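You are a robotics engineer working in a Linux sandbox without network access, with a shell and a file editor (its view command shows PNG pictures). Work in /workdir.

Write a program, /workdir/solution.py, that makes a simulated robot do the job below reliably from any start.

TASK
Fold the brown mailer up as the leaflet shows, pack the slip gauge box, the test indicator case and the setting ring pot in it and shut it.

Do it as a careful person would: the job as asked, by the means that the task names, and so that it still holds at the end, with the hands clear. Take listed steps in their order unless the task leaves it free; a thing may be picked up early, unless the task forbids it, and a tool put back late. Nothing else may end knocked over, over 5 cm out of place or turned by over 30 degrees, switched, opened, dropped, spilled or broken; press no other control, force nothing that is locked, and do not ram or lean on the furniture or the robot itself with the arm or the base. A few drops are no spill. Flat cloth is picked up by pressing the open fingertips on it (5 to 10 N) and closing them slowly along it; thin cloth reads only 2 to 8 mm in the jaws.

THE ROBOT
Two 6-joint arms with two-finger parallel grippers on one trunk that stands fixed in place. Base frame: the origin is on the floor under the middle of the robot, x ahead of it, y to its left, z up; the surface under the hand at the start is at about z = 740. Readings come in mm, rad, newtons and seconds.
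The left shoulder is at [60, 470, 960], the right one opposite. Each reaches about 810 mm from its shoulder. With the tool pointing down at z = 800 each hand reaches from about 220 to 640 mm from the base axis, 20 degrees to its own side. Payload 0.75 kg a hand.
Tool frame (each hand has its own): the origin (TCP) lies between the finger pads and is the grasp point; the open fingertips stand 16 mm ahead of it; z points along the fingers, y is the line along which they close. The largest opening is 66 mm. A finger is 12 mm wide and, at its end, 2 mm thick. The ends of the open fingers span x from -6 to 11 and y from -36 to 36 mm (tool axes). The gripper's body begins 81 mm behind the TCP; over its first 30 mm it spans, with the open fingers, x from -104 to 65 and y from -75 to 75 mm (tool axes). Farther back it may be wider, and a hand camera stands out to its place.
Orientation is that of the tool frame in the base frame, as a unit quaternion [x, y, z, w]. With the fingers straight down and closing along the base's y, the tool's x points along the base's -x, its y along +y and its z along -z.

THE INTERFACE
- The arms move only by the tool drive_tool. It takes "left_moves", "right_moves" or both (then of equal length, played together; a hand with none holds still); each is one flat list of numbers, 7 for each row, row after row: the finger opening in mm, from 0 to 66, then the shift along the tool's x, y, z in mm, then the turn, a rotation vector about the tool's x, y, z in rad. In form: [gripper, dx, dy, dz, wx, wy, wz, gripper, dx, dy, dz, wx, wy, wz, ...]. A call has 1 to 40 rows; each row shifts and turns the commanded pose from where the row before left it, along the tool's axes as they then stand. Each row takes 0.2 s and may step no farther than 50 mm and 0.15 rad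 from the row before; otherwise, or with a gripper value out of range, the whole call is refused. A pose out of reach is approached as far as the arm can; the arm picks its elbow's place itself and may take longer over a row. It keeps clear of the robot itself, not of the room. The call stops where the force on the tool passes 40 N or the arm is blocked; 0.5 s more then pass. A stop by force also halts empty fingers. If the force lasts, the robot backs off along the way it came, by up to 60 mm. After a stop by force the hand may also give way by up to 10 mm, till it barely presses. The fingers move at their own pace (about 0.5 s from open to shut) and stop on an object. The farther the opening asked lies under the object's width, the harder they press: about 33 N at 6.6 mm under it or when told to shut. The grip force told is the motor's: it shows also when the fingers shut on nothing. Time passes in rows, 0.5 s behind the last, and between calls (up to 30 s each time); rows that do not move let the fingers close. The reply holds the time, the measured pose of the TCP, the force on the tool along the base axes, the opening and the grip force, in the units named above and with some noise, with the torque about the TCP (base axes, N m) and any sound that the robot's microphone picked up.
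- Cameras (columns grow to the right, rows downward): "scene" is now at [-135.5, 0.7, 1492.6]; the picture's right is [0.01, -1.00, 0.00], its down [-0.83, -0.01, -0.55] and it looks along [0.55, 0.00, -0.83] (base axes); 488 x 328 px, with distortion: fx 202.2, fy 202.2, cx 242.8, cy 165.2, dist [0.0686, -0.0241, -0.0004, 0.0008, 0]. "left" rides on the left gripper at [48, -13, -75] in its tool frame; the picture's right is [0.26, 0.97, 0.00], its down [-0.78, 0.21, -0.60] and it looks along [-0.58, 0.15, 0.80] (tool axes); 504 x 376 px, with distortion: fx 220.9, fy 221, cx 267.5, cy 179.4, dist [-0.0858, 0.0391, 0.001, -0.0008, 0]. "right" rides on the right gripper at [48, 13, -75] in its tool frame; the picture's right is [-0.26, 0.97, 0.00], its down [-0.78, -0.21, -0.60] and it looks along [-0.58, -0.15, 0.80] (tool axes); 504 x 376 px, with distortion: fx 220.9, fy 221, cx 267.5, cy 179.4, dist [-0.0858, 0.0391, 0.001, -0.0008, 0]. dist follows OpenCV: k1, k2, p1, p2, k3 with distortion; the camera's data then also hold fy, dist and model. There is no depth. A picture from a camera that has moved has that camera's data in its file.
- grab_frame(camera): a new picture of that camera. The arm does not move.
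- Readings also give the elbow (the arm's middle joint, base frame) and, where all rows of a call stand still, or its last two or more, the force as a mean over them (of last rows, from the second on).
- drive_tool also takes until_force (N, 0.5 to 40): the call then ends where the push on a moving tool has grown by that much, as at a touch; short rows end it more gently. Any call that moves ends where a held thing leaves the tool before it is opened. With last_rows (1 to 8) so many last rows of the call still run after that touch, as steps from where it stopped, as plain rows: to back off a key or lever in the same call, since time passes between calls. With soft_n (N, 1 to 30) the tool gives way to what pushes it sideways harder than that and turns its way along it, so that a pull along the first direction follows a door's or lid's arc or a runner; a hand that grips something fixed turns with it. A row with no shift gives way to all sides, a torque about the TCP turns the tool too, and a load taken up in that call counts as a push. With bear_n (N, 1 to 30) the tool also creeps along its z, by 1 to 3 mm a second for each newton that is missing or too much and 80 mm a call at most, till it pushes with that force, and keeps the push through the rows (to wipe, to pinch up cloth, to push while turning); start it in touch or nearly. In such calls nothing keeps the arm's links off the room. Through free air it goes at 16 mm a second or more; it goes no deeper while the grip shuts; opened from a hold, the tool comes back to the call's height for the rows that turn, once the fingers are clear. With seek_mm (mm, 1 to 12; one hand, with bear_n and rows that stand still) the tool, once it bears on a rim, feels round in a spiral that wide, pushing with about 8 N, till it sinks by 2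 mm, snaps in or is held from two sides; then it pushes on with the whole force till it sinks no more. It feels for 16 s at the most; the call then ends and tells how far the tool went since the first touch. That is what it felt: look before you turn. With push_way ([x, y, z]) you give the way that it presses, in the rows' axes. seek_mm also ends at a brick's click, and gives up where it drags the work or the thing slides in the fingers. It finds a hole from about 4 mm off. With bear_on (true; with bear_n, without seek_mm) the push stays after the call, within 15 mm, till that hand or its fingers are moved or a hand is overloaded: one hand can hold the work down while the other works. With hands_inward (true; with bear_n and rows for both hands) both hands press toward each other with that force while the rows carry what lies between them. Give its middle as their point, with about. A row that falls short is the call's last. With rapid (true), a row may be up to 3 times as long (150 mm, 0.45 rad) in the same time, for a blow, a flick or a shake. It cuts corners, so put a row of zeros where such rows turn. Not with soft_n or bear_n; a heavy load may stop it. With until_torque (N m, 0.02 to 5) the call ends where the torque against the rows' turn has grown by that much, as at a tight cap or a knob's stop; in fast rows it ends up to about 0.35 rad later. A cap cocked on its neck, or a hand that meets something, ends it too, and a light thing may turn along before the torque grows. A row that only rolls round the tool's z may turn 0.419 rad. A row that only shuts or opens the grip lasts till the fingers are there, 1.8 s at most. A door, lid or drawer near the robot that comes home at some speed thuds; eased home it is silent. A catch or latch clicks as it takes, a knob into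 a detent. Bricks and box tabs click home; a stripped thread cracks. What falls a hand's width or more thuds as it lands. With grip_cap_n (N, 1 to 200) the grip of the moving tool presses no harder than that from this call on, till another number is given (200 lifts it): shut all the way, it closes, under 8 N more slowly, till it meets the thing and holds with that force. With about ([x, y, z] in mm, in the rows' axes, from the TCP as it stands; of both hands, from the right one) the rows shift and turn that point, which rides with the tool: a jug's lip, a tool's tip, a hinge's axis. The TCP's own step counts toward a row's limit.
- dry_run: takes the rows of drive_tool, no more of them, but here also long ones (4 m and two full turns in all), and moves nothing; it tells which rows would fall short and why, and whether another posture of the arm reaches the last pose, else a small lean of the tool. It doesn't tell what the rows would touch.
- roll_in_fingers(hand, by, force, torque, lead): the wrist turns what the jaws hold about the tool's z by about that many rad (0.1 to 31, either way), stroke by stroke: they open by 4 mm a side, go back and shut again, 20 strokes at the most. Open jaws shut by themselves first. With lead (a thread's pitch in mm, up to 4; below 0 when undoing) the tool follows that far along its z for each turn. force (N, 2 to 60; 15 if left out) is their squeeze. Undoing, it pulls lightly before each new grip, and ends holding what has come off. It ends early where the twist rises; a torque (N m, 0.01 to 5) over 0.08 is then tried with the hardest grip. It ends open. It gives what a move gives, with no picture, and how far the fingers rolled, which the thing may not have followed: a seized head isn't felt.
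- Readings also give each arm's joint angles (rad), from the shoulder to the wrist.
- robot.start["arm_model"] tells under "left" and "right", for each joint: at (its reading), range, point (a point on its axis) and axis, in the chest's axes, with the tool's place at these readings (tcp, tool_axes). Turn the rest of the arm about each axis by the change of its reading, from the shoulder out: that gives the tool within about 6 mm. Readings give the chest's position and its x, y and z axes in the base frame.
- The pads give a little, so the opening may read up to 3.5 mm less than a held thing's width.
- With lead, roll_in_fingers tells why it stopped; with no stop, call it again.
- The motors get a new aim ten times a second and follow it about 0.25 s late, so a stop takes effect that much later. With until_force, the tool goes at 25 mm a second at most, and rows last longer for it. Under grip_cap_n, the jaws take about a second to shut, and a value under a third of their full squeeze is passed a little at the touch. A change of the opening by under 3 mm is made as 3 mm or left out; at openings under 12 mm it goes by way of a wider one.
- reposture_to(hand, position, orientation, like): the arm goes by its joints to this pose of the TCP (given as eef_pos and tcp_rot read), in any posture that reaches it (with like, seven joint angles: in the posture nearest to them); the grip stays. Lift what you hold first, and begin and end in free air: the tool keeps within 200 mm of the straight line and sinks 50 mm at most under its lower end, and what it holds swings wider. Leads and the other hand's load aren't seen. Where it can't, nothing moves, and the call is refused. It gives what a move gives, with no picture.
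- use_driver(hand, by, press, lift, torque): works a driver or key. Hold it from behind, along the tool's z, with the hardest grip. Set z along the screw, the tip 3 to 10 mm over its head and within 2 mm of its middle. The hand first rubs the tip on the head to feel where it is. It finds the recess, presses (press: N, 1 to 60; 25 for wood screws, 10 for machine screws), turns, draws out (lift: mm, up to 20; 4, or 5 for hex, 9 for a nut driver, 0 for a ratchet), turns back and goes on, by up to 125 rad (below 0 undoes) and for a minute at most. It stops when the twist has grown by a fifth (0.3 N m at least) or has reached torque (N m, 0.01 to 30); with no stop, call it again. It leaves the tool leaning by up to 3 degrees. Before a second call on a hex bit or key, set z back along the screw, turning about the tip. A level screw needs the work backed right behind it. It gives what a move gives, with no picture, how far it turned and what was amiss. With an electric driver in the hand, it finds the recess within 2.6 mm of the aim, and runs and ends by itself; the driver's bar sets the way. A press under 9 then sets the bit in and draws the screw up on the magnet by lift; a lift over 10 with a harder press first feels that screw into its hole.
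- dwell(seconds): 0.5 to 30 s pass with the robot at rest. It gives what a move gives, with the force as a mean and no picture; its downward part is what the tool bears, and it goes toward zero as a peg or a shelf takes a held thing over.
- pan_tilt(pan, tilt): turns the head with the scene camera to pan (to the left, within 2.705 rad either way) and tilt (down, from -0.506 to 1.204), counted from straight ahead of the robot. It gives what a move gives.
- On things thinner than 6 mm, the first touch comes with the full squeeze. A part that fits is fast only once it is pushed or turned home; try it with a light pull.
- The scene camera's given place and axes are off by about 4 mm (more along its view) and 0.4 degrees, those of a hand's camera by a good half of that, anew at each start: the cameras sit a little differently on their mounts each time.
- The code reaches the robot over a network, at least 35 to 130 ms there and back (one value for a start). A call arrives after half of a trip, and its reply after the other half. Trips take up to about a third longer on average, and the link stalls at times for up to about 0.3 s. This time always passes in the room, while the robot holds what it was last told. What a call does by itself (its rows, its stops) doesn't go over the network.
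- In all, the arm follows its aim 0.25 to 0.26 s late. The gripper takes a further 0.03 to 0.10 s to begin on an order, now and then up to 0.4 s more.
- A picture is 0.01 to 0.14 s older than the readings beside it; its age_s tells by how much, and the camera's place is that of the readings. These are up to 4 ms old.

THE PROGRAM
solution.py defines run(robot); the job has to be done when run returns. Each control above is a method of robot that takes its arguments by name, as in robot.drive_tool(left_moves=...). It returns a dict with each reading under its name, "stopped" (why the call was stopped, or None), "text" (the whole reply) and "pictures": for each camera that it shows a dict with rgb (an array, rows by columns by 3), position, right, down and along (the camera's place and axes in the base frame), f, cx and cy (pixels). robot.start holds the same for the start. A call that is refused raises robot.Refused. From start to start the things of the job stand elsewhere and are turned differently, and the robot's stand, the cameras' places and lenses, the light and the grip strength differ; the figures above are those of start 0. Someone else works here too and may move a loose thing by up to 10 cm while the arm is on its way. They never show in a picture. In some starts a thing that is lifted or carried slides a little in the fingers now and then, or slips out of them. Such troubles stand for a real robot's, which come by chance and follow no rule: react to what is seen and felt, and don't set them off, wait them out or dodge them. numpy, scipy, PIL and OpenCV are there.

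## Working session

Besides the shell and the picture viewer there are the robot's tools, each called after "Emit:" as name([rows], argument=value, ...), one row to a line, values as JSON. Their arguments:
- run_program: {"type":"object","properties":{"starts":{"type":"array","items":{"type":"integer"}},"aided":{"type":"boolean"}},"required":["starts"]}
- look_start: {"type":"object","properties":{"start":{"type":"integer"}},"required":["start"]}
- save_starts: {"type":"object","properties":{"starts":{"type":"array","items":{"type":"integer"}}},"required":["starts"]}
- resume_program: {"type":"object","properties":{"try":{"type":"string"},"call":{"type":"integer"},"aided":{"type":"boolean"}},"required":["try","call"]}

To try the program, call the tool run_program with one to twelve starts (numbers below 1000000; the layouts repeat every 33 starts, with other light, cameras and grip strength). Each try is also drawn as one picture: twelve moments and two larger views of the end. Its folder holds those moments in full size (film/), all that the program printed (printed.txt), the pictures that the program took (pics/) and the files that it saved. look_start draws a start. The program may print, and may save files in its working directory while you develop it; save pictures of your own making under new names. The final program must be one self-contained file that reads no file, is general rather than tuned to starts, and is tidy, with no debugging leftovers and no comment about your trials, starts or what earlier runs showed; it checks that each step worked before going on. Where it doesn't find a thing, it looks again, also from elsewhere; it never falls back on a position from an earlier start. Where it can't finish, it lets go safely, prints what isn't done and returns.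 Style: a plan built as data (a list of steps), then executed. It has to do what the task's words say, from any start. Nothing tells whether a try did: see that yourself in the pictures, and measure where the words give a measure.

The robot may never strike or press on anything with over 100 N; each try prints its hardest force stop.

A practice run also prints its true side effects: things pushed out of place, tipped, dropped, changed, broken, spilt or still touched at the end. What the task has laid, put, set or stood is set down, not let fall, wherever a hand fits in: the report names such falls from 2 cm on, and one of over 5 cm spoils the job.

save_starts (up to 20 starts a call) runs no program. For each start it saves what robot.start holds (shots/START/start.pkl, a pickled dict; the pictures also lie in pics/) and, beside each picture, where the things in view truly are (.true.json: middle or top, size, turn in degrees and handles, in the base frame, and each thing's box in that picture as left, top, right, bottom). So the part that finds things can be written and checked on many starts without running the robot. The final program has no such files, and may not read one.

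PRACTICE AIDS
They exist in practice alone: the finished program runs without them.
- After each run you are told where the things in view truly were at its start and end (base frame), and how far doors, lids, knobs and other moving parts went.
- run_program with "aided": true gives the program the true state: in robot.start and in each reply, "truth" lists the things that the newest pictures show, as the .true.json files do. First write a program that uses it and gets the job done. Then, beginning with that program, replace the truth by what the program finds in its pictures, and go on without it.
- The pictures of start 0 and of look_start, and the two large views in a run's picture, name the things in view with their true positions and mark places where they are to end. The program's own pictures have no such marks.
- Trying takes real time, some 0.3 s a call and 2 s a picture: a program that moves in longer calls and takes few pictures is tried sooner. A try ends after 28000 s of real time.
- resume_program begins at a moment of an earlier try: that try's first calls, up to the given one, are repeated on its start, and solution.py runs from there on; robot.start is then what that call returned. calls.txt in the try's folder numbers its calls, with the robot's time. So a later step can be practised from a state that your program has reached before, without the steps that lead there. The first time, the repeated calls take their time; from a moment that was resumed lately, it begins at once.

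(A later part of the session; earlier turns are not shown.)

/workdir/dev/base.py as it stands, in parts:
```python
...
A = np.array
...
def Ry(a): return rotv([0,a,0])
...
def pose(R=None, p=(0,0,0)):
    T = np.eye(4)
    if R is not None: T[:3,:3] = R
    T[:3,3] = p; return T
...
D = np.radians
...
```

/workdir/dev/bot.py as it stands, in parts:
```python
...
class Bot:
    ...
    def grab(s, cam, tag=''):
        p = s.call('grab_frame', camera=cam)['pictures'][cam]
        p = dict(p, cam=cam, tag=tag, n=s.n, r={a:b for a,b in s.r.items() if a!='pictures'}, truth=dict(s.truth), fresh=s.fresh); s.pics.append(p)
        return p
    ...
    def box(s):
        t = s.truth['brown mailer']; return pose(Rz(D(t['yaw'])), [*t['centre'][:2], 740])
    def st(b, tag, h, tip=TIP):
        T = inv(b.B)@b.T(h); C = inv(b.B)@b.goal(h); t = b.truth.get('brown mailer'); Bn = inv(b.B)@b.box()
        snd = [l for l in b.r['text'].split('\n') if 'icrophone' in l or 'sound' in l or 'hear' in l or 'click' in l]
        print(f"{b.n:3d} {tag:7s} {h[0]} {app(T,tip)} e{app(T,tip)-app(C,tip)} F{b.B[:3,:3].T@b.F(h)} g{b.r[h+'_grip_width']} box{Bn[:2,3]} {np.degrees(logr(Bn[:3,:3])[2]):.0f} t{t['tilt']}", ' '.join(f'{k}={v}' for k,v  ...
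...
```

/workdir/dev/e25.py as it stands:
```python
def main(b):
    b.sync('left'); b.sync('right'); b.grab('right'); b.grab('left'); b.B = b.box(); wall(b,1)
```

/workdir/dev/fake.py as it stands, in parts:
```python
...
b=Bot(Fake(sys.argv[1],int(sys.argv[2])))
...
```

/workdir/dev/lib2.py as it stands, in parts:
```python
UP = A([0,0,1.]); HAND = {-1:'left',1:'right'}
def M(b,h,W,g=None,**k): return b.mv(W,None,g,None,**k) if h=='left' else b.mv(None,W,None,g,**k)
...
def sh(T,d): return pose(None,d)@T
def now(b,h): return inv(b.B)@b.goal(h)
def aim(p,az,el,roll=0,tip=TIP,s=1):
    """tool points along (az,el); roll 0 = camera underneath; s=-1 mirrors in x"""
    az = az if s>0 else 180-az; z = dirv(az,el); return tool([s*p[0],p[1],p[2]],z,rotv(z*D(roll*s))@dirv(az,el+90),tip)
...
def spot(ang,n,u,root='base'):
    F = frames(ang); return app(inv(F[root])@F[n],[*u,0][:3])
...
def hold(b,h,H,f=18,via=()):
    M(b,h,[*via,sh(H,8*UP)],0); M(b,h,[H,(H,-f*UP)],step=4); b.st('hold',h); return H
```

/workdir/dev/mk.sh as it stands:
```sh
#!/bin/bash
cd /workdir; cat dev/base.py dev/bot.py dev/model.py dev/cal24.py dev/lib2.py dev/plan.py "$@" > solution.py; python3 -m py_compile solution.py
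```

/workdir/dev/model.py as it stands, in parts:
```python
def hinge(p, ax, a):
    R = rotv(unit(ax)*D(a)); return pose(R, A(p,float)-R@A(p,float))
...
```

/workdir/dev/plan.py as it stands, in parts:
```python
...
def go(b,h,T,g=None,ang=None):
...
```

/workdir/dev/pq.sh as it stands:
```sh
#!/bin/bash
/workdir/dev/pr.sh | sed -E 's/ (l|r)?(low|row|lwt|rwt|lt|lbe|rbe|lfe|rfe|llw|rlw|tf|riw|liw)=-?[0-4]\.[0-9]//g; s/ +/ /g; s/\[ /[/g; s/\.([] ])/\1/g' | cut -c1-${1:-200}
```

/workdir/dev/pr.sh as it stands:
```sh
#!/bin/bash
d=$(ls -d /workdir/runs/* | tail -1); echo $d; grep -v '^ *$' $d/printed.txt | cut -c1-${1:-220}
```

```bash
cd /workdir && cat dev/s1.py dev/s2.py dev/s3.py dev/s4.py dev/e22.py
```

```text
def open_up(b):
    h='left'
    b.mv(aim((24,-125,110),90,85,-90),aim((10,85,80),240,48),30,0); b.grab('right')
    press(b,1,(10,85,3),240,48,0,f=20); b.st('hold','right'); b.B = b.box()
    lift(b,h,(24,56.5,0),270,166,66,P=10,T=2.3,roll=-90,el=(85,66),dr=1,st=6.5); b.grab('right'); b.st('rest',h)
    a=b.now('back wall',24); e=max(a+8,32)
    def G(a,e,r=23):
        F=frames(dict(bw=a,fw=e-a)); return inv(F['bw'])@F['fw']@aim((45-(r-23)*.47,-56.5-r,1.5),65,0,-90)
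    M(b,h,[G(a,e,75),G(a,e)],34); b.st('at',h); M(b,h,G(a,e),0,settle=4); b.st('shut',h)
    unpress(b,1,50); M(b,'right',aim((120,130,150),240,48)); b.grab('right'); b.st('free',h)
    for p in ([(a*.7,40),(a*.3,50)],[(0,60),(0,72)],[(0,55),(0,42)]):
        M(b,h,[G(*x) for x in p]); b.st(str(p[-1]),h)
    M(b,h,G(0,42),25,settle=2); M(b,h,G(0,42,100)); b.grab('right'); b.st('end',h)
def tuck(b):
    h='right'; b.B=b.box(); a=b.now('back wall',22)
    def G(a,e,r=22):
        F=frames(dict(bw=a,tuck=e-a)); return F['tuck']@aim((45,219+r,1.5),270,0,90)
    M(b,h,[aim((70,290,170),260,35,90),G(a,a+6,72)],30); b.grab(h); M(b,h,G(a,a+6)); b.st('at',h); M(b,h,G(a,a+6),0,settle=4); b.st('shut',h)
    for p in ([(a*.7,45),(a*.3,60),(0,80),(0,105)],[(0,80),(0,50)]):
        M(b,h,[G(*x) for x in p]); b.st(str(p[-1]),h)
    M(b,h,[G(10,60),G(a,a+50)]); M(b,h,G(a,a+50),25,settle=2); M(b,h,G(a,a+50,90)); b.grab('right'); b.st('end',h)
def back(b,top=150,wait=15):
    h='right'; b.B=b.box(); a0=b.now('back wall',21); o=(90,48,-90)
    def R(a,r=None,off=0):
        r=r or np.interp(a,[45,80,115,135],[140,100,50,42]); return aim(spot(dict(bw=a),'bw',(30,56.5+r,-off)),245,np.interp(a,[85,150],[20,60]))
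    b.mv([aim((0,-90,110),75,48,-90),aim((0,-30,70),75,48,-90)],[aim((50,300,130),245,20),aim((60,260,45),245,20)],0,0); b.grab(h)
    H=hold(b,'left',aim((0,-30,3),75,48,-90))
    M(b,h,[aim((32,195,36),245,20)]); b.st('under',h)
    for aa in ((30,40,50),(60,70,80),(90,100,110),(120,)):
        M(b,h,[R(a) for a in aa]); b.st(f'a{aa[-1]}',h)
    b.mv([H,sh(H,-130*H[:3,2]),aim((-30,-230,120),70,45,-90)],R(120)); b.st('left',h)
    for aa in ((125,130),(140,top)):
        M(b,h,[R(a) for a in aa]); b.st(f'a{aa[-1]}',h)
    b.call('dwell',seconds=wait); b.st('held',h)
    M(b,h,[R(a,42) for a in (135,120,105,90)]+[R(80,42,15),aim((90,160,90),245,35)]); b.grab(h); b.st('rest',h)
def front(b,top=150,wait=15):
    h='left'; b.B=b.box(); o=(175,50,90)
    def R(a,r=None,off=0):
        r=r or np.interp(a,[90,115,135],[44,46,38]); return aim(spot(dict(fw=a),'fw',(30,-56.5-r,-off)),70,np.interp(a,[60,150],[38,60]))
    M(b,'right',aim((210,130,110),245,45)); b.mv(aim((10,-150,60),70,40),jpath(b,'right',aim((205,10,100),*o)),0,0); b.mv(aim((20,-125,12),70,40),aim((145,5,45),*o)); b.grab(h)
    H=aim((112,5,3),*o); M(b,'right',[sh(H,8*UP)]); M(b,'right',[H,(H,-18*UP)],step=4); b.st('hold','right')
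    M(b,h,aim((30,-92,6),70,40)); b.st('under',h)
    for aa in ((30,45,60),(75,90,105),(120,)):
        M(b,h,[R(a) for a in aa]); b.st(f'a{aa[-1]}',h)
    b.mv(R(120),[H,sh(H,-110*H[:3,2])]); b.st('left',h)
    for aa in ((125,130),(140,top)):
        M(b,h,[R(a) for a in aa]); b.st(f'a{aa[-1]}',h)
    b.call('dwell',seconds=wait); b.st('held',h)
    M(b,h,[R(a,38) for a in (135,120,105,90)]+[R(80,38,15),aim((0,-150,110),70,45)]); b.grab(h); b.st('rest',h)
def fix(b,h,n=1):
    for i in range(n): b.learn(h,.8); M(b,h,(now(b,h),b.B[:3,:3].T@b.f[h]),settle=1)
def back(b,top=136,wait=20):
    h='right'; b.B=b.box(); a0=b.now('back wall',21); o=(50,40,0)
    def R(a,r=None,off=0,T=160):
        r=r or np.interp(a,[45,80,115,135],[140,100,50,45]); f=T/r*np.interp(a,[a0,62],[0,1])
        return aim(spot(dict(bw=a),'bw',(-60,56.5+r,-off)),235,np.interp(a,[85,150],[20,60])), f*A([0,-np.sin(D(a)),np.cos(D(a))])
    go(b,'left',aim((-85,-25,50),*o),0); go(b,h,aim((-20,260,45),235,20),0); b.grab(h)
    H=hold(b,'left',aim((-82,-22,5),*o),22)
    M(b,h,[aim((-58,195,36),235,20)]); b.st('under',h)
    for aa in ((30,40,50),(60,70,80),(90,100,110),(120,130),(top,)):
        M(b,h,[R(a) for a in aa]); b.st(f'a{aa[-1]}',h)

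    b.call('dwell',seconds=wait); b.st('held',h); b.st('held','left'); b.trim[h]*=0
    M(b,h,[R(a,45,T=160*(a-75)/60) for a in (120,105,90,75)]+[R(65,45,15,0),aim((10,170,90),235,35)]); b.grab(h); b.st('rest',h)
    b.mv([H,sh(H,50*UP)]); b.st('up','left')
def front(b,top=137,wait=20):
    h='left'; b.B=b.box(); o=(165,56,0); a0=b.now('front wall',30)
    def R(a,r=None,off=0,T=180):
        r=r or np.interp(a,[90,115,135],[44,46,42]); f=T/r*np.interp(a,[a0,65],[0,1])
        return aim(spot(dict(fw=a),'fw',(62,-56.5-r,-off)),70,np.interp(a,[60,150],[38,60])), f*A([0,np.sin(D(a)),np.cos(D(a))])
    go(b,h,aim((40,-150,50),70,40),0); go(b,'right',aim((115,5,45),*o),0); M(b,h,aim((52,-125,12),70,40)); b.grab(h)
    H=aim((90,10,3),*o); M(b,'right',[sh(H,8*UP)]); M(b,'right',[H,(H,-24*UP)],step=4); b.st('hold','right')
    M(b,h,aim((62,-99,6),70,40)); b.st('under',h)
    for aa in ((30,45,60),(75,90,105),(120,),(130,),(top,)):
        M(b,h,[R(a) for a in aa]); b.st(f'a{aa[-1]}',h)
    b.call('dwell',seconds=wait); b.st('held',h)
    M(b,h,[R(a,42,T=180*(a-75)/60) for a in (135,120,105,90,75)]+[R(70,42,15,0),aim((20,-150,110),70,45)]); b.grab(h); b.st('rest',h)
    b.mv(None,[H,sh(H,-130*H[:3,2])])
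def turn(b,G):
    h='left'; b.B=b.box(); P=lambda z,y=0: aim((-35,-58+y,z),90,78,-90)
    go(b,'right',inv(b.B)@tool((330,-330,960),(0,0,-1),(-1,0,0))); go(b,h,P(90,-8),30); M(b,h,P(30)); M(b,h,P(30),0,settle=4); b.st('grip',h)
    M(b,h,[inv(b.B)@interp(b.B,G,t)@P(31) for t in np.linspace(0,1,10)]); b.B=G; M(b,h,P(30),25,settle=2); M(b,h,P(120,-20)); b.grab(h); b.st('turned',h)
def tray(b,x,y):
    h='left'; b.B=np.eye(4); t=dict(yaw=-93,centre=[473,246]); T0=pose(Rz(D(t['yaw'])),[*t['centre'][:2],740]); print(t)
    P=lambda z: tool((-68.5,0,z),(0,0,-1),(0,-1,0)); far={k:0 for k in ABBR}
    b.B=b.box(); go(b,h,inv(b.B)@T0@P(50),24); b.B=np.eye(4); b.grab(h); M(b,h,T0@P(14)); b.learn(h); M(b,h,T0@P(5.5)); M(b,h,T0@P(5.5),0,settle=4); print(b.r['left_grip_width'],b.F(h))
    G=pose(Rz(D(-90)),[x,y,740]); V=sh(T0,[x-T0[0,3],0,0])
    M(b,h,[V@P(5.5),G@P(5.5)],step=20); print(b.r['left_grip_width'],b.F(h)); M(b,h,G@P(5.5),20,settle=2); M(b,h,G@P(80)); b.grab(h); print(b.truth.get('outgoing tray')); b.trim[h]*=0; b.B=b.box()
def ears(b,s,top=148,wait=20):
    h=HAND[s]; o=HAND[-s]; b.B=b.box(); w=dict(fw=b.now('front wall',80),bw=b.now('back wall',80)); m=A([s,1,1])
    H=aim((-25,0,5),45,68,135,s=s); go(b,o,sh(H,70*UP),0); hold(b,o,H,20); b.B=b.box()
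    for n,t,az in (('rfe',-1,180),('rbe',1,165)):
        def R(e,u=43,off=0,T=70):
            F=frames(dict(w,**{n:e}))[n]; return aim(app(F,(95+u,t*(56.5+18),-2-off)),az,42,90,s=s), m*F[:3,2]*T/u*np.clip(e/15,0,1)
        go(b,h,sh(R(0,43,22)[0],[s*25,0,20]),0); M(b,h,R(0,40,18)); b.st('at',h)
        for ee in (range(0,91,15),(105,120,135,top)): M(b,h,[R(e) for e in ee]); b.st(f'e{ee[-1]}',h)
        b.call('dwell',seconds=wait); b.st('held',h)
        M(b,h,[R(e,T=70*(e-80)/70) for e in (130,110,95,80)]+[R(70,43,30,0)]); b.grab(h); b.st('rest',h)
    M(b,o,[H,sh(H,80*UP)]); go(b,o,aim((-200,-40,170),20,65,0,s=s))
def main(b):
    b.sync('left'); b.sync('right'); b.grab('scene'); b.grab('left'); b.grab('right'); b.B = b.box()
    tray(b,355,335); open_up(b); back(b); front(b); turn(b,pose(Rz(D(-90)),[400,-40,740])); ears(b,1); ears(b,-1)
```

```bash
cd /workdir && dev/pq.sh; ls runs/045_start24 runs/045_start24/pics runs/045_start24/film; cat dev/mont.py dev/lg.py dev/fake.py dev/coll.py dev/cal24.py
```

```text
/workdir/runs/045_start24
 10 hold l [-35.4 0.2 3.3] e[-0.4 0.2 -0.7] F[4.5 3 18.6] g0.0 box[0 0] 0 t0 lbe=92 lfe=95 bw=64 fw=74 rfe=95 
 11 near r [213.2 1.5 5 ] e[-0.3 1.5 -0 ] F[2.3 -1.8 1.4] g30.0 box[0 0] 0 t0 lbe=92 lfe=95 bw=64 fw=74 rfe=95 rbe=92 
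 12 push r [207.9 0.5 -0.1] e[-0.6 0.5 -0.1] F[6.9 -3.7 4.8] g31.2 box[0 -1] 0 t0 lbe=92 lfe=95 bw=64 fw=74 rfe=95 rbe=92 
 13 top r [162.9 -6.2 81.4] e[-7.1 -6.7 -1.6] F[-0.2 0.4 -2.1] g30.0 box[0 -1] 0 t0 lbe=92 lfe=95 bw=64 fw=74 rfe=95 rbe=92 
 14 off r [228.3 0.2 35.5] e[0 -0.3 0.6] F[-0.8 3 -2.1] g30.0 box[0 -1] 0 t0 lbe=92 lfe=95 bw=64 fw=74 rfe=95 rbe=92 
 14 rest r [213.4 0.2 37 ] e[0 -0.3 0.6] F[-0.8 3 -2.1] g30.0 box[0 -1] 0 t0 lbe=92 lfe=95 bw=64 fw=74 rfe=95 rbe=92 
 15 under r [202 -1.5 11.7] e[-0.9 -1.5 0.8] F[-0 -2.1 0.6] g0.0 box[0 -1] 0 t0 lbe=92 lfe=95 bw=64 fw=74 rfe=95 rbe=92 
 16 a45 r [167 -1.6 71.1] e[-1.6 -1.6 1.8] F[0.1 0.1 -2.9] g3.9 box[0 -1] 0 t0 lbe=92 lfe=95 bw=64 fw=74 rfe=95 rbe=92 
 17 a75 r [122 -3.6 95.9] e[-3.1 -3.6 1.2] F[0.8 -2.7 1 ] g28.5 box[0 -1] 0 t0 lbe=92 lfe=95 bw=64 fw=74 rfe=95 rbe=92 
 18 a90 r [96.3 -4 98.3] e[-3.5 -4 0.3] F[2.2 -2.1 0.1] g39.8 box[0 -1] 0 t0 lbe=92 lfe=95 bw=64 fw=74 rfe=95 rbe=92 
 19 r20 r [79.2 -7.2 94.2] e[-5.9 -7.2 0.3] F[2.3 -2.3 0 ] g42.5 box[0 -1] 0 t0 lbe=92 lfe=95 bw=64 fw=74 rfe=95 rbe=92 
 20 r45 r [64.8 -6.5 81.6] e[-5.5 -6.5 -1.6] F[-0.4 0.9 1 ] g48.8 box[0 -1] 0 t0 lbe=92 lfe=95 bw=64 fw=74 rfe=95 rbe=92 
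 22 r75 r [60.3 -4.7 61.2] e[-0.5 -4.7 -3.4] F[0.1 -0.1 1.1] g53.8 box[0 -1] 0 t0 lbe=92 lfe=95 bw=64 fw=74 rfe=95 rbe=92 
 23 r90 r [62.5 -2.6 49.7] e[2.5 -2.6 -4.8] F[-0.5 0.9 1.4] g56.6 box[0 -1] 0 t0 lbe=92 lfe=95 bw=64 fw=74 rfe=95 rbe=92 
 25 r105 r [67 -0.9 39.7] e[5.7 -0.9 -5.3] F[-0.5 -0.4 0.9] g56.6 box[0 -1] 0 t0 lbe=92 lfe=95 bw=64 fw=74 rfe=95 rbe=92 
 26 r120 r [72.7 1 31.1] e[8 1 -5.7] F[-0.6 0.8 1.1] g56.6 box[0 -1] 0 t0 lbe=92 lfe=95 bw=64 fw=74 rfe=95 rbe=92 
 27 r135 r [80.1 2.1 24.9] e[10.1 2.1 -5.6] F[1 -0.6 1.1] g56.6 box[0 -1] 0 t0 lbe=92 lfe=95 bw=64 fw=74 rfe=95 rbe=92 
 29 g44 r [73.7 0.5 26.2] e[0.9 0.5 0.2] F[2 -1.8 1.3] g43.7 box[0 -1] 0 t0 lbe=92 lfe=95 bw=64 fw=74 rfe=95 rbe=92 
0.0
 30 g32 r [78.6 1.3 22.6] e[-0.2 1.3 0.6] F[1.7 -1.5 1.1] g31.6 box[0 -1] 0 t0 lbe=92 lfe=95 bw=64 fw=74 rfe=95 rbe=92 
0.0
 31 g20 r [85.6 0.7 18.5] e[0.8 0.7 0.5] F[2.4 -1.4 1.7] g19.9 box[0 -1] 0 t0 lbe=92 lfe=95 bw=64 fw=74 rfe=95 rbe=92 
0.1
 32 g10 r [88.8 2 17.6] e[-1 2 1.6] F[1.2 -0.9 1.5] g9.4 box[0 -1] 0 t0 lbe=92 lfe=95 bw=64 fw=74 rfe=94 rbe=92 
0.0
 33 g0 r [94.2 2.1 17.5] e[-0.6 2.1 1.5] F[2.5 -1.3 1.5] g0.4 box[0 -1] 0 t0 lbe=92 lfe=95 bw=64 fw=74 rfe=90 rbe=92 
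21.0
 35 open r [93.6 2.1 17.4] e[-1.2 2.1 1.4] F[1 -0.9 1.1] g30.4 box[0 -1] 0 t0 lbe=92 lfe=95 bw=64 fw=74 rfe=90 rbe=92 
 37 up r [95.9 -25.8 89.7] e[1.1 -0.8 -0.3] F[-3.6 1.2 -1.7] g30.4 box[0 -1] 0 t0 lbe=92 lfe=95 bw=64 fw=74 rfe=90 rbe=92 
 38 free l [-35.4 -0 81.9] e[-0.4 -0 -2.1] F[0.3 0.4 -2.3] g0.0 box[0 0] 0 t0 lbe=92 lfe=95 bw=64 fw=74 rfe=90 rbe=92 
runs/045_start24:
calls.txt
film
film.png
log.pkl
pics
printed.txt
solution.py

runs/045_start24/film:
00_32s.png
01_49s.png
02_62s.png
03_80s.png
04_95s.png
05_131s.png
06_146s.png
07_193s.png
08_222s.png
09_293s.png
10_358s.png
11_421s.png

runs/045_start24/pics:
177_right.json
177_right.png
178_left.json
178_left.png
180_right.json
180_right.png
197_left.json
197_left.png
200_left.json
200_left.png
204_left.json
204_left.png
210_left.json
210_left.png
213_right.json
213_right.png
#!/usr/bin/env python3
"""mont.py RUN [cols] [scale] [sel...] : montage of a run's pictures -> /tmp/m.png"""
import sys,pickle,glob,cv2,numpy as np
run=sorted(glob.glob('/workdir/runs/*'))[-1] if sys.argv[1]=='-' else glob.glob(f'/workdir/runs/{sys.argv[1]}*')[0]
cols=int(sys.argv[2]) if len(sys.argv)>2 else 3
sc=float(sys.argv[3]) if len(sys.argv)>3 else 1
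P=pickle.load(open(run+'/log.pkl','rb'))['pics']
idx=list(range(len(P)))
if len(sys.argv)>4:
    idx=[]
    for a in sys.argv[4:]:
        if a in('left','right','scene'): idx+=[i for i,p in enumerate(P) if p['cam']==a]
        elif ':' in a: idx+=eval(f'list(range(len(P)))[{a}]')
        else: idx.append(int(a)%len(P))
ims=[]
for i in idx:
    p=P[i]; im=np.ascontiguousarray(p['rgb'][:,:,::-1])
    if p['cam']=='scene':
        h,w=im.shape[:2]; im=im[h//2-66:h//2+66,w//2-88:w//2+88] if not p.get('full') else im
    else: im=cv2.rotate(im,cv2.ROTATE_180)
    im=cv2.resize(im,(int(504*sc),int(376*sc)),interpolation=cv2.INTER_CUBIC if sc>=1 else cv2.INTER_AREA)
    cv2.putText(im,f"{i} #{p['n']} {p['cam'][0]} {p['tag']}",(3,16),0,0.55,(0,255,255),2); ims.append(im)
while len(ims)%cols: ims.append(ims[0]*0)
cv2.imwrite('/tmp/m.png',np.vstack([np.hstack(ims[i:i+cols]) for i in range(0,len(ims),cols)]))
import pickle,sys,glob,numpy as np
exec(open('/workdir/dev/base.py').read())
run=sys.argv[1]; L=pickle.load(open(glob.glob(f'/workdir/runs/{run}*')[0]+'/log.pkl','rb'))['log']
for n,name,k,r,c in L[int(sys.argv[2])-1:int(sys.argv[3])]:
    t={x['name'].replace('brown mailer ',''):x for x in r.get('truth') or []}
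    print(n,name,[(a[0],len(v)//7) for a,v in k.items() if 'moves' in a],*[f"{h[0]} {r.get(h+'_eef_pos')} c{c[h][:3,3]} q{np.round(qof(r,h),1).tolist()}" for h in SIDE if h+'_moves' in k], t.get('brown mailer',{}).get('centre'), {''.join(w[0] for w in a.split()):round(x['now']) for a,x in t.items() if abs(x.get('now',0))>5}, (r.get('stopped') or '')[:30])
"""offline check of solution.py: kinematics/limits only"""
import sys,pickle,numpy as np
ns={}; exec(open('/workdir/solution.py').read(),ns); globals().update({k:v for k,v in ns.items() if k[0]!='_'})
class Fake:
    def __init__(s,run,n):
        L=pickle.load(open(f'/workdir/runs/{run}/log.pkl','rb'))['log']; s.start={}; [s.start.update(l[3]) for l in L[:n+1 or None]]; s.T={h:Tof(s.start,h) for h in SIDE}; s.q={h:qof(s.start,h) for h in SIDE}; s.rows=0
    def rep(s):
        r=dict(s.start,stopped=None,text='',pictures={c:{} for c in('left','right','scene')})
        for h in SIDE:
            q=ik(h,s.T[h],s.q[h])
            if q is None: raise RuntimeError('cmd unreachable')
            s.q[h]=q; r[h+'_joint angles']=np.insert(q,2,0); r[h+'_eef_pos']=s.T[h][:3,3]; r[h+'_tcp_rot']=Rot.from_matrix(s.T[h][:3,:3]).as_quat()
        return r
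    def drive_tool(s,**k):
        for h in SIDE:
            for row in np.reshape(k.get(h+'_moves',[]),(-1,7)):
                assert np.linalg.norm(row[1:4])<=50 and np.linalg.norm(row[4:])<=0.15,(h,row)
                s.T[h]=s.T[h]@pose(rotv(row[4:]),row[1:4]); s.rep()
        return s.rep()
    def __getattr__(s,n): return lambda **k: s.rep()
import io,contextlib,traceback
import collections
b=Bot(Fake(sys.argv[1],int(sys.argv[2])))
if len(sys.argv)>3:
    x,y,a=map(float,sys.argv[3:6]); b.box=lambda: pose(Rz(D(a)),[x,y,740])
try:
    o=io.StringIO()
    with contextlib.redirect_stdout(o): main(b)
    print('ok',b.n,'calls',[l for l in o.getvalue().split('\n') if 'singular' in l][:3])
except Exception as e: print(''.join(traceback.format_exc().splitlines(True)[-12:]),b.n)
import os; _d=os.path.dirname(os.path.abspath(__file__))
for _f in ('base.py','bot.py','model.py'): exec(open(_d+'/'+_f).read())
from scipy.ndimage import distance_transform_edt as edt, map_coordinates
from scipy.spatial import cKDTree
SD={}
for n,(_,_,_,P) in PAN.items():
    im=np.zeros((900,900),np.uint8); cv2.fillPoly(im,[np.round((A(P)+450)*16).astype(np.int32)],1,shift=4); SD[n]=edt(im==0)
def loft(a,b,st=5):
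    (x0,x1,y0,y1,z0),(X0,X1,Y0,Y1,z1)=a,b; out=[]; n=int(abs(z1-z0)/st)+1
    for i,t in enumerate(np.linspace(0,1,n+1)):
        xa,xb,ya,yb,z=A(a)*(1-t)+A(b)*t
        X,Y=np.meshgrid(np.linspace(xa,xb,int(abs(xb-xa)/st)+2),np.linspace(ya,yb,int(abs(yb-ya)/st)+2)); m=np.ones(X.shape,bool)
        if 0<i<n: m[1:-1,1:-1]=0
        out.append(np.c_[X[m],Y[m],0*X[m]+z])
    return np.vstack(out)
FING=np.vstack([loft((-2,8,0,2,16),(-21,16,2,22,-32),3),loft((-21,16,2,22,-32),(-29,19,4,26,-55)),loft((-29,19,4,26,-55),(-30,20,4,30,-81))])
BODY={'rail':loft((-38,29,-75,75,-81),(-38,29,-75,75,-105),7),'block':loft((-104,0,-26,26,-100),(-104,0,-26,26,-160),7),'cam':loft((29,65,-30,30,-72),(29,65,-30,30,-111),7),'body':loft((-35,35,-40,40,-105),(-35,35,-40,40,-225),8)}
def parts(g,skip=12):
    F=FING[FING[:,2]<16-skip]
    return dict(BODY,fp=F+[0,g/2,0],fm=(F+[0,g/2,0])*[1,-1,1])
B0=pose(Rz(D(-90)),[385,-20,740])
def clear(T,g,ang,skip=12,B=B0,other=None,ign=(),BT=np.eye(4)):
    """min clearance of the gripper (box frame) -> sorted [(d,part,what)]"""
    F=frames(ang); out=[]
    for k,P in parts(g,skip).items():
        W=app(T,P); best=(W[:,2].min(),k,'table'); Wb=app(B,W)
        ds=np.hypot(np.maximum(Wb[:,0]-178,0),np.maximum(Wb[:,2]-865,0)).min(); best=min(best,(ds,k,'stand'))
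        for n in PAN:
            if n in ign: continue
            Q=app(inv(BT@F[n]),W); d=np.hypot(map_coordinates(SD[n],[Q[:,1]+450,Q[:,0]+450],order=0,mode='nearest'),np.maximum(np.abs(Q[:,2]-1.5)-1.5,0)).min()
            best=min(best,(d,k,n))
        if other is not None: best=min(best,(other.query(W)[0].min(),k,'other'))
        out.append(best)
    return sorted(out)
def cloud(T,g): return cKDTree(app(T,np.vstack(list(parts(g,0).values()))))
def reach(h,T,B=B0):
    q=ik(h,B@T)
    if q is None: return -1,None
    return min((q-QLO).min(),(QHI-q).min(),q[2]-0.8,q[4]-0.1),q
def show(tag,h,T,g,ang,**k):
    c=clear(T,g,ang,**k); m,q=reach(h,T,k.get('B',B0))
    print(f"{tag:10s} m={m:.2f} q={None if q is None else np.round(q,1).tolist()}",' '.join(f'{p}/{w}={d:.0f}' for d,p,w in c[:3]))
exec(open(_d+'/lib2.py').read())
def touch(ang,names,u,R,g=0,tip=TIP):
    F=frames(ang)[names[0]]; T=pose(R,app(F,[*u,0])-R@tip); P=np.vstack(list(parts(g,-1).values())); Q=app(inv(F)@T,P)
    ins=np.zeros(len(Q),bool)
    for n in names: ins|=map_coordinates(SD[n],[Q[:,1]+450,Q[:,0]+450],order=0,mode='nearest')==0
    ins&=Q[:,2]<40
    k=np.argmax(np.where(ins,Q[:,2],-1e9)); return sh(T,-Q[k,2]*F[:3,2]),Q[k]
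def search(h,p,angs,azs,els,rolls=range(-150,151,30),g=0,n=5,B=B0,skip=25,ign=(),mm=0.15,**k):
    res=[]
    for az in azs:
      for el in els:
        for roll in rolls:
          T=aim(p,az,el,roll); m,q=reach(h,T,B)
          if m<mm: continue
          c=min(min(x for x in clear(T,g,a,B=B,skip=skip,ign=ign,**k) if x[2]!='table' or x[1][0]!='f') for a in angs); res.append((round(c[0]),az,el,roll,round(float(m),2),'/'.join(c[1:])))
    print(h,p,*sorted(res)[::-1][:n],sep='\n  ')
OFF = {'left': D(A([0,0.75,-1.09,-0.64,1.55,0.09])), 'right': D(A([0.52,0.12,-0.02,-1.1,-0.35,-2.35]))}
B0 = pose(Rz(D(-87.3)),[348,-95.7,740])
```

```bash
cd /workdir && python3 dev/mont.py 045 3 0.8 0:6; python3 dev/lg.py 045 8 15
```

```text
8 drive_tool [('l', 2)] l [395.5, -2.4, 831.2] c[395.9  -4.4 835.4] q[1.0, 0.7, 1.4, -0.1, 0.7, -2.1] [403.0, -40.0, 741.0] {'lfe': 95, 'lbe': 92, 'fw': 74, 'bw': 64, 'rbe': 92} 
9 drive_tool [('l', 2)] l [395.2, -2.7, 770.5] c[396.2  -4.9 773.9] q[1.0, 0.8, 1.4, -0.1, 0.6, -2.1] [403.0, -40.0, 741.0] {'lfe': 95, 'fw': 74, 'lbe': 92, 'bw': 64, 'rfe': 95} 
10 drive_tool [('l', 7)] l [395.0, -2.0, 760.7] c[384.2  12.3 734.7] q[1.0, 0.8, 1.4, -0.1, 0.5, -2.1] [403.0, -40.0, 741.0] {'lfe': 95, 'fw': 74, 'lbe': 92, 'bw': 64, 'rfe': 95} 
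11 drive_tool [('r', 4)] r [407.6, -241.0, 763.2] c[ 412.5 -236.7  767.9] q[0.5, 0.5, 1.9, 0.1, 0.7, 0.5] [403.0, -40.0, 741.0] {'lfe': 95, 'fw': 74, 'lbe': 92, 'bw': 64, 'rbe': 92, 'rfe': 95} 
12 drive_tool [('r', 5)] r [406.6, -235.8, 758.1] c[ 404.  -220.   762.1] q[0.6, 0.6, 1.9, 0.1, 0.7, 0.5] [402.0, -40.0, 741.0] {'lfe': 95, 'fw': 74, 'lbe': 92, 'bw': 64, 'rbe': 92, 'rfe': 95} 
13 drive_tool [('r', 9)] r [400.0, -192.3, 841.3] c[ 405.8 -186.5  859.1] q[0.6, 0.4, 1.8, 0.2, 0.9, 0.5] [402.0, -40.0, 741.0] {'lfe': 95, 'fw': 74, 'lbe': 92, 'bw': 64, 'rfe': 95, 'rbe': 92} 
14 drive_tool [('r', 6)] r [406.2, -256.2, 793.9] c[ 411.3 -255.   805.4] q[0.5, 0.5, 1.9, 0.2, 0.7, 0.5] [402.0, -40.0, 741.0] {'lfe': 95, 'fw': 74, 'lbe': 92, 'bw': 64, 'rbe': 92, 'rfe': 95} 
15 drive_tool [('r', 8)] r [408.3, -254.6, 765.6] c[ 415.4 -253.2  769.3] q[0.2, 0.6, 2.1, 1.3, 0.8, -0.9] [402.0, -40.0, 741.0] {'lfe': 95, 'fw': 74, 'lbe': 92, 'bw': 64, 'rbe': 92, 'rfe': 95} 
```

View /tmp/m.png

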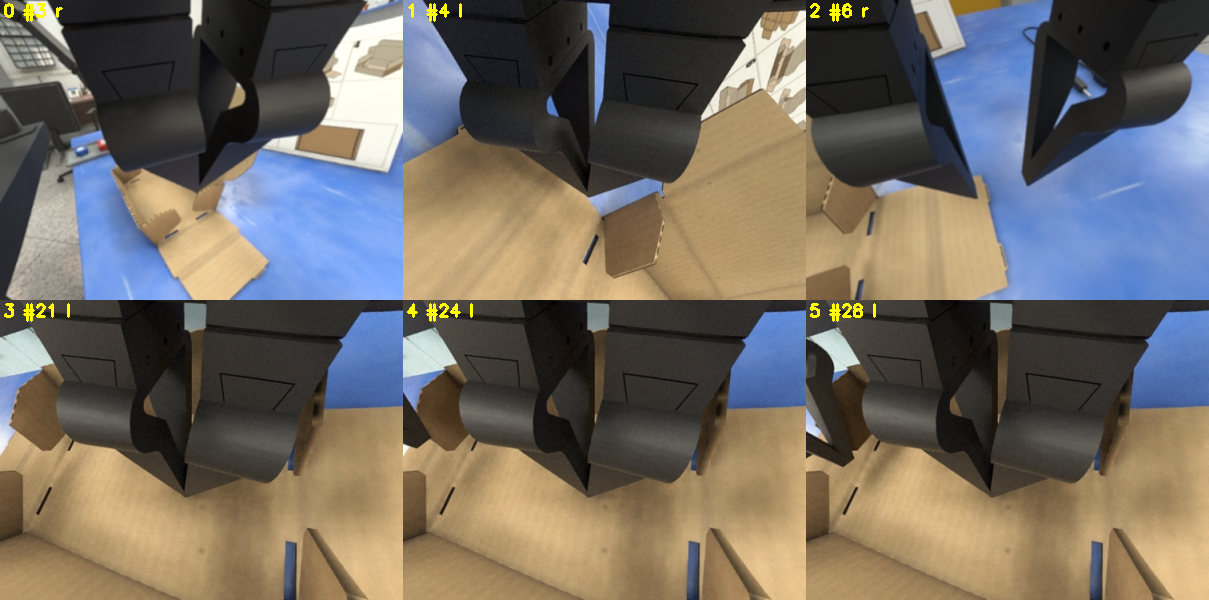

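```bash
cd /workdir && cat > dev/s5.py <<'E'
def Wp(s,x,z,lean,tilt,g,f=(0,0),y=0):
    R=Ry(D(lean*s))@aim((0,0,0),90,90-tilt,0)[:3,:3]; tip=A([3,np.sign(-R[0,1]*s)*g/2,16]); return pose(R,A([s*x,y,z])-R@tip),A([s*f[0],0,f[1]]),g
def P1(s,a,r=98,T=1.8):
    I=np.interp; return Wp(s,98.3+r*np.cos(D(a))+1.5*np.sin(D(a)),r*np.sin(D(a)),I(a,[10,90],[45,15]),0,I(a,[40,90],[0,40]),T*I(a,[15,50],[0,1])*A([-np.sin(D(a)),np.cos(D(a))]))
def under(b,s):
    h=HAND[s]; o=HAND[-s]; b.B=b.box(); a=b.now('front wall',75)
    P=lambda r: aim(spot(dict(fw=a),'fw',(25,-56.5-r,1.5)),90,a,-90,s=s); tl=hinge((-208*s,0,0),(0,-s,0),5)
    go(b,h,P1(s,14,150,0)[0],0); go(b,o,P(85),30); M(b,o,P(28)); M(b,o,P(28),0,settle=4); b.st('grip',o)
    M(b,o,tl@P(28)); b.grab(h); b.st('tilt',o)
    M(b,h,[P1(s,4,125,0),P1(s,4,97,0)]); b.st('under',h)
    M(b,o,hinge((-208*s,0,0),(0,-s,0),2)@P(28)); M(b,o,now(b,o),24,settle=2); M(b,o,P(85)); b.grab(h); b.st('let',o)
    H=aim((-35,0,4),45,68,135,s=s); go(b,o,sh(H,70*UP),0); hold(b,o,H,20); b.B=b.box(); b.grab(h); b.st('held',h); return H
def wall(b,s):
    h=HAND[s]; o=HAND[-s]; I=np.interp; H=under(b,s)
    def P2(a):
        r=I(a,[0,90,135],[43,38,34]); c=A([I(a,[0,90,180],[99.8,98,90]),54.5]); d=A([-np.sin(D(a)),np.cos(D(a))])
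        return Wp(s,*(c+r*d),I(a,[0,135],[15,0]),I(a,[20,110],[0,25]),I(a,[0,90],[40,56]),4*A([-d[1],d[0]]))
    tip=lambda: A([3,np.sign(-now(b,h)[0,1]*s)*b.g[h]/2,16])
    for aa in ((15,25,35,45),(55,65,75),(82,90)): M(b,h,[P1(s,a) for a in aa]); b.st(f'a{aa[-1]}',h,tip())
    if b.now('right outer wall' if s>0 else 'left outer wall')<45: return
    for aa in ((10,20),(30,45),(60,75),(90,),(105,),(120,),(135,)):
        M(b,h,[P2(a) for a in aa]); b.st(f'r{aa[-1]}',h,tip())
        if aa[-1] in (45,90,135): b.grab(o)
    for g,z in ((44,26),(32,22),(20,18),(10,16),(0,16)):
        M(b,h,Wp(s,94.8-g/2,z,0,25,g),settle=3); b.st(f'g{g}',h,tip()); print(b.r[h+'_gripper_force'])
    b.grab(o); M(b,h,Wp(s,94.8-15,16,0,25,30),settle=3); b.st('open',h); M(b,h,Wp(s,94.8-15,90,0,25,30,y=-25)); b.grab(h); b.st('up',h)
    M(b,o,[H,sh(H,80*UP)]); b.st('free',o)
E
dev/mk.sh dev/s5.py dev/e25.py; python3 dev/fake.py 044_start24 114
python3 - <<'E'
import pickle
L=pickle.load(open('/workdir/runs/045_start24/log.pkl','rb'))['log']
seen={}
for l in L:
    for t in l[3].get('truth') or []: seen[t['name']]=t
for k in ('brown mailer right wall top','brown mailer right inner wall','brown mailer right outer wall','brown mailer tuck flap','brown mailer lid','brown mailer right lid wing'): print(seen.get(k))
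E
```

```text
ok 23 calls []
{'name': 'brown mailer right wall top', 'centre': [402.0, -195.0, 742.0], 'moves': 'turns', 'axis': [-1.0, 0.0, 0.0], 'pivot': [402.0, -191.0, 742.0], 'now': -0.6, 'shut_open': [90.0, 0.0]}
{'name': 'brown mailer right inner wall', 'centre': [402.0, -224.0, 742.0], 'handles': [[402.0, -242.0, 742.0]], 'moves': 'turns', 'axis': [-1.0, 0.0, 0.0], 'pivot': [402.0, -198.0, 742.0], 'now': -0.7, 'shut_open': [90.0, 0.0]}
{'name': 'brown mailer right outer wall', 'centre': [402.0, -165.0, 742.0], 'moves': 'turns', 'axis': [-1.0, 0.0, 0.0], 'pivot': [402.0, -138.0, 741.0], 'now': 0.7, 'shut_open': [90.0, 0.0]}
None
{'name': 'brown mailer lid', 'centre': [508.0, -40.0, 838.0], 'moves': 'turns', 'axis': [0.0, -1.0, 0.0], 'pivot': [483.0, -40.0, 789.0], 'now': -0.7, 'shut_open': [90.0, 0.0]}
{'name': 'brown mailer right lid wing', 'centre': [508.0, -146.0, 839.0], 'handles': [[513.0, -163.0, 850.0]], 'moves': 'turns', 'axis': [-0.46, 0.0, -0.89], 'pivot': [507.0, -127.0, 836.0], 'now': 0.2, 'shut_open': [90.0, 0.0]}
```

Emit:
resume_program(try="044_start24", call=137, aided=true)

```text
start 24: the program ran to its end; ended at 423 s after 36 calls; force stops 1, the hardest at 40 N; side effects: parcel tray was pushed out of place; parcel is still touched; parcel right side is still touched; parcel right inner is still touched; picture: runs/046_start24/film.png
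truly, at the start (base frame, mm): brown mailer middle [348.0, -96.0, 741.0], turned -87.0 degrees; slip gauge box middle [553.0, 241.0, 754.0], turned -89.0 degrees; brown mailer inside top [352.0, -96.0, 743.0], turned -87.0 degrees; test indicator case middle [473.0, 246.0, 754.0], turned -98.0 degrees; setting ring pot middle [395.0, 250.0, 754.0], turned -93.0 degrees; outgoing tray middle [473.0, 246.0, 747.0], turned -93.0 degrees; red banana plug middle [552.0, 345.0, 746.0], turned -90.0 degrees; red banana plug middle [552.0, 385.0, 746.0], turned -90.0 degrees; yellow banana plug middle [552.0, 430.0, 746.0], turned -90.0 degrees; brown mailer front wall middle [265.0, -99.0, 741.0], turned to 0.0 degrees (shut 90.0, open 0.0); brown mailer left front ear middle [261.0, 20.0, 741.0], turned to -0.0 degrees (shut 90.0, open 0.0); brown mailer left outer wall middle [342.0, 29.0, 741.0], turned to -0.0 degrees (shut 90.0, open 0.0); brown mailer left inner wall middle [340.0, 88.0, 741.0], turned to 0.0 degrees (shut 90.0, open 0.0); brown mailer left wall top middle [341.0, 59.0, 741.0], turned to 0.0 degrees (shut 90.0, open 0.0); brown mailer right front ear middle [272.0, -219.0, 741.0], turned to -0.0 degrees (shut 90.0, open 0.0); brown mailer back wall middle [431.0, -92.0, 741.0], turned to -0.0 degrees (shut 90.0, open 0.0)
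truly, at the end (base frame, mm): brown mailer middle [407.0, -27.0, 741.0], turned -89.0 degrees; slip gauge box middle [436.0, 331.0, 754.0], turned -86.0 degrees; brown mailer inside top [411.0, -26.0, 743.0], turned -89.0 degrees; test indicator case middle [356.0, 331.0, 754.0], turned -95.0 degrees; setting ring pot middle [278.0, 332.0, 754.0], turned -90.0 degrees; brown mailer right wall top middle [408.0, -117.0, 797.0], turned to 29.3 degrees (shut 90.0, open 0.0); brown mailer right inner wall middle [407.0, -92.0, 789.0], turned to 80.0 degrees (shut 90.0, open 0.0); brown mailer right outer wall middle [408.0, -122.0, 768.0], turned to 95.8 degrees (shut 90.0, open 0.0); brown mailer right front ear middle [365.0, -115.0, 773.0], turned to 106.6 degrees (shut 90.0, open 0.0); brown mailer right back ear middle [452.0, -114.0, 774.0], turned to 105.5 degrees (shut 90.0, open 0.0); brown mailer front wall middle [341.0, -27.0, 766.0], turned to 69.7 degrees (shut 90.0, open 0.0); brown mailer left front ear middle [364.0, 66.0, 774.0], turned to 94.7 degrees (shut 90.0, open 0.0); brown mailer back wall middle [474.0, -26.0, 766.0], turned to 66.7 degrees (shut 90.0, open 0.0); brown mailer left back ear middle [449.0, 68.0, 774.0], turned to 92.0 degrees (shut 90.0, open 0.0); brown mailer left outer wall middle [405.0, 98.0, 742.0], turned to 0.6 degrees (shut 90.0, open 0.0); brown mailer right lid wing middle [508.0, -132.0, 842.0], turned to 0.2 degrees (shut 90.0, open 0.0)
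truly, parts that move: brown mailer front wall turns from 90 (shut) to 0 (open) degrees: 0 at the start, 0 to 74.3 on the way, 69.7 at the end; brown mailer left front ear turns from 90 (shut) to 0 (open) degrees: -0 at the start, -0 to 94.8 on the way, 94.7 at the end; brown mailer left outer wall turns from 90 (shut) to 0 (open) degrees: -0 at the start, -0 to 2.2 on the way, 0.6 at the end; brown mailer left inner wall turns from 90 (shut) to 0 (open) degrees: 0 at the start, 0 to 0 on the way, -0 at the end; brown mailer left wall top turns from 90 (shut) to 0 (open) degrees: 0 at the start, 0 to 0.7 on the way, 0.7 at the end; brown mailer right front ear turns from 90 (shut) to 0 (open) degrees: -0 at the start, -0 to 115.8 on the way, 106.6 at the end; brown mailer back wall turns from 90 (shut) to 0 (open) degrees: -0 at the start, -0 to 66.7 on the way, 66.7 at the end; brown mailer left back ear turns from 90 (shut) to 0 (open) degrees: 92.2 at the start, 92 to 92.2 on the way, 92 at the end
```

```bash
cd /workdir && dev/pq.sh
```

```text
/workdir/runs/046_start24
 8 grip l [24.4 -62.2 28.4] e[-0.6 1.9 -0 ] F[-4.3 -2.1 0.7] g2.0 box[0 2] 0 t0 lbe=92 lfe=95 bw=64 fw=74 rfe=95 rbe=92 
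 10 tilt l [20.9 -63.1 47.1] e[-0.8 0.9 -1.6] F[6.7 2.6 -1.5] g2.0 box[-1 1] 0 t6 lbe=92 lfe=95 bw=64 fw=70 rfe=95 rbe=92 
 11 under r [198.4 3.9 7.9] e[3.3 3.9 1.2] F[1.9 -1.6 1.4] g0.0 box[-3 1] 0 t6 lbe=92 lfe=95 bw=64 fw=70 rfe=95 rbe=92 
 15 let l [24.2 -81 82.2] e[-0.8 -1.5 -1.1] F[0.7 0.5 -2.2] g24.2 box[-12 2] 0 t1 lbe=92 lfe=95 bw=64 fw=72 rfe=95 rbe=92 
 19 hold l [-37.1 0.6 3.1] e[-2.1 0.6 -0.9] F[2.7 2.3 21.2] g0.0 box[-12 2] 0 t0 lbe=92 lfe=95 bw=64 fw=72 rfe=95 rbe=92 
 20 held r [206.5 2.5 7 ] e[-0.6 4.5 0.2] F[0.7 -0.1 0.7] g0.0 box[0 0] 0 t0 lbe=92 lfe=95 bw=64 fw=72 rfe=95 rbe=92 
 21 a45 r [170.7 3.9 70.5] e[2.1 3.9 1.2] F[2.3 -0 -1.3] g3.5 box[-1 1] 1 t0 lbe=92 lfe=95 bw=64 fw=72 rfe=95 riw=16 rwt=28 row=24 rbe=92 
 22 a75 r [124.2 1 95.8] e[-0.9 1 1.1] F[2.8 -2.7 1 ] g27.7 box[-1 1] 1 t0 lbe=92 lfe=95 bw=64 fw=72 rfe=95 riw=14 rwt=26 row=58 rbe=92 
 23 a90 r [98.4 0.1 99.3] e[-1.4 0.1 1.3] F[3.1 -2.4 0.5] g40.2 box[-1 1] 1 t0 lbe=92 lfe=95 bw=64 fw=72 rfe=95 riw=12 rwt=23 row=75 rbe=92 
 24 r20 r [78.3 -5.1 94.4] e[-6.8 -5.1 0.5] F[3.5 -3 0.7] g43.3 box[-1 1] 1 t0 lbe=92 lfe=95 bw=64 fw=72 rfe=95 riw=11 rwt=22 row=89 rbe=92 
 25 r45 r [64.5 -3.8 84.9] e[-5.8 -3.8 1.7] F[-0.7 0.2 4.5] g48.0 box[-1 1] 1 t0 lbe=92 lfe=95 bw=64 fw=72 rfe=106 riw=15 rwt=29 row=95 rbe=104 
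 27 r75 r [56.2 -3.6 65 ] e[-4.6 -3.6 0.5] F[-0.9 -0.7 4.8] g54.6 box[-1 1] 1 t0 lbe=92 lfe=95 bw=64 fw=72 rfe=109 riw=27 rwt=50 row=96 rbe=110 
 28 r90 r [55.2 -3.3 55.8] e[-4.8 -3.3 1.3] F[-1.8 -0.9 5.1] g54.6 box[-1 1] 1 t0 lbe=92 lfe=95 bw=64 fw=72 rfe=109 riw=54 rwt=42 row=96 rbe=108 
 30 r105 r [54.2 -2.2 52.5] e[-7.1 -2.2 7.5] F[2.4 -4.9 17.5] g56.2 box[-1 1] 1 t0 lbe=92 lfe=95 bw=64 fw=71 rfe=115 riw=66 rwt=34 row=97 rbe=109 
 31 r120 r [53.7 -1.8 51.8] e[-11 -1.8 14.9] F[3.4 -8.4 21 ] g56.2 box[-1 1] 1 t0 lbe=92 lfe=95 bw=64 fw=71 rfe=116 riw=69 rwt=32 row=98 rbe=109 
 32 r135 r [54.8 -1.9 51.1] e[-15.2 -1.9 20.6] F[1.6 -8.1 23.6] g56.9 box[-1 1] 1 t0 lbe=92 lfe=95 bw=65 fw=71 rfe=116 riw=73 rwt=30 row=98 rbe=109 
 34 g44 r [52.4 -0.3 48.6] e[-20.4 -0.3 22.6] F[4 -8.2 22.1] g43.7 box[-1 1] 1 t0 lbe=92 lfe=95 bw=66 fw=70 rfe=114 riw=79 rwt=27 row=98 rbe=109 
0.0
 35 g32 r [57.1 0.2 47.9] e[-21.7 0.2 25.9] F[7.6 -11.5 28.6] g37.8 box[-1 1] 1 t0 lbe=92 lfe=95 bw=66 fw=70 rfe=111 riw=87 rwt=22 row=97 rbe=107 
12.7
ERR RuntimeError('stopped in row 4 (right hand): the force on the tool passed its limit at 40 N (the readings are from after the stop) (hand on the other arm); the commanded pose is now the measured o
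```

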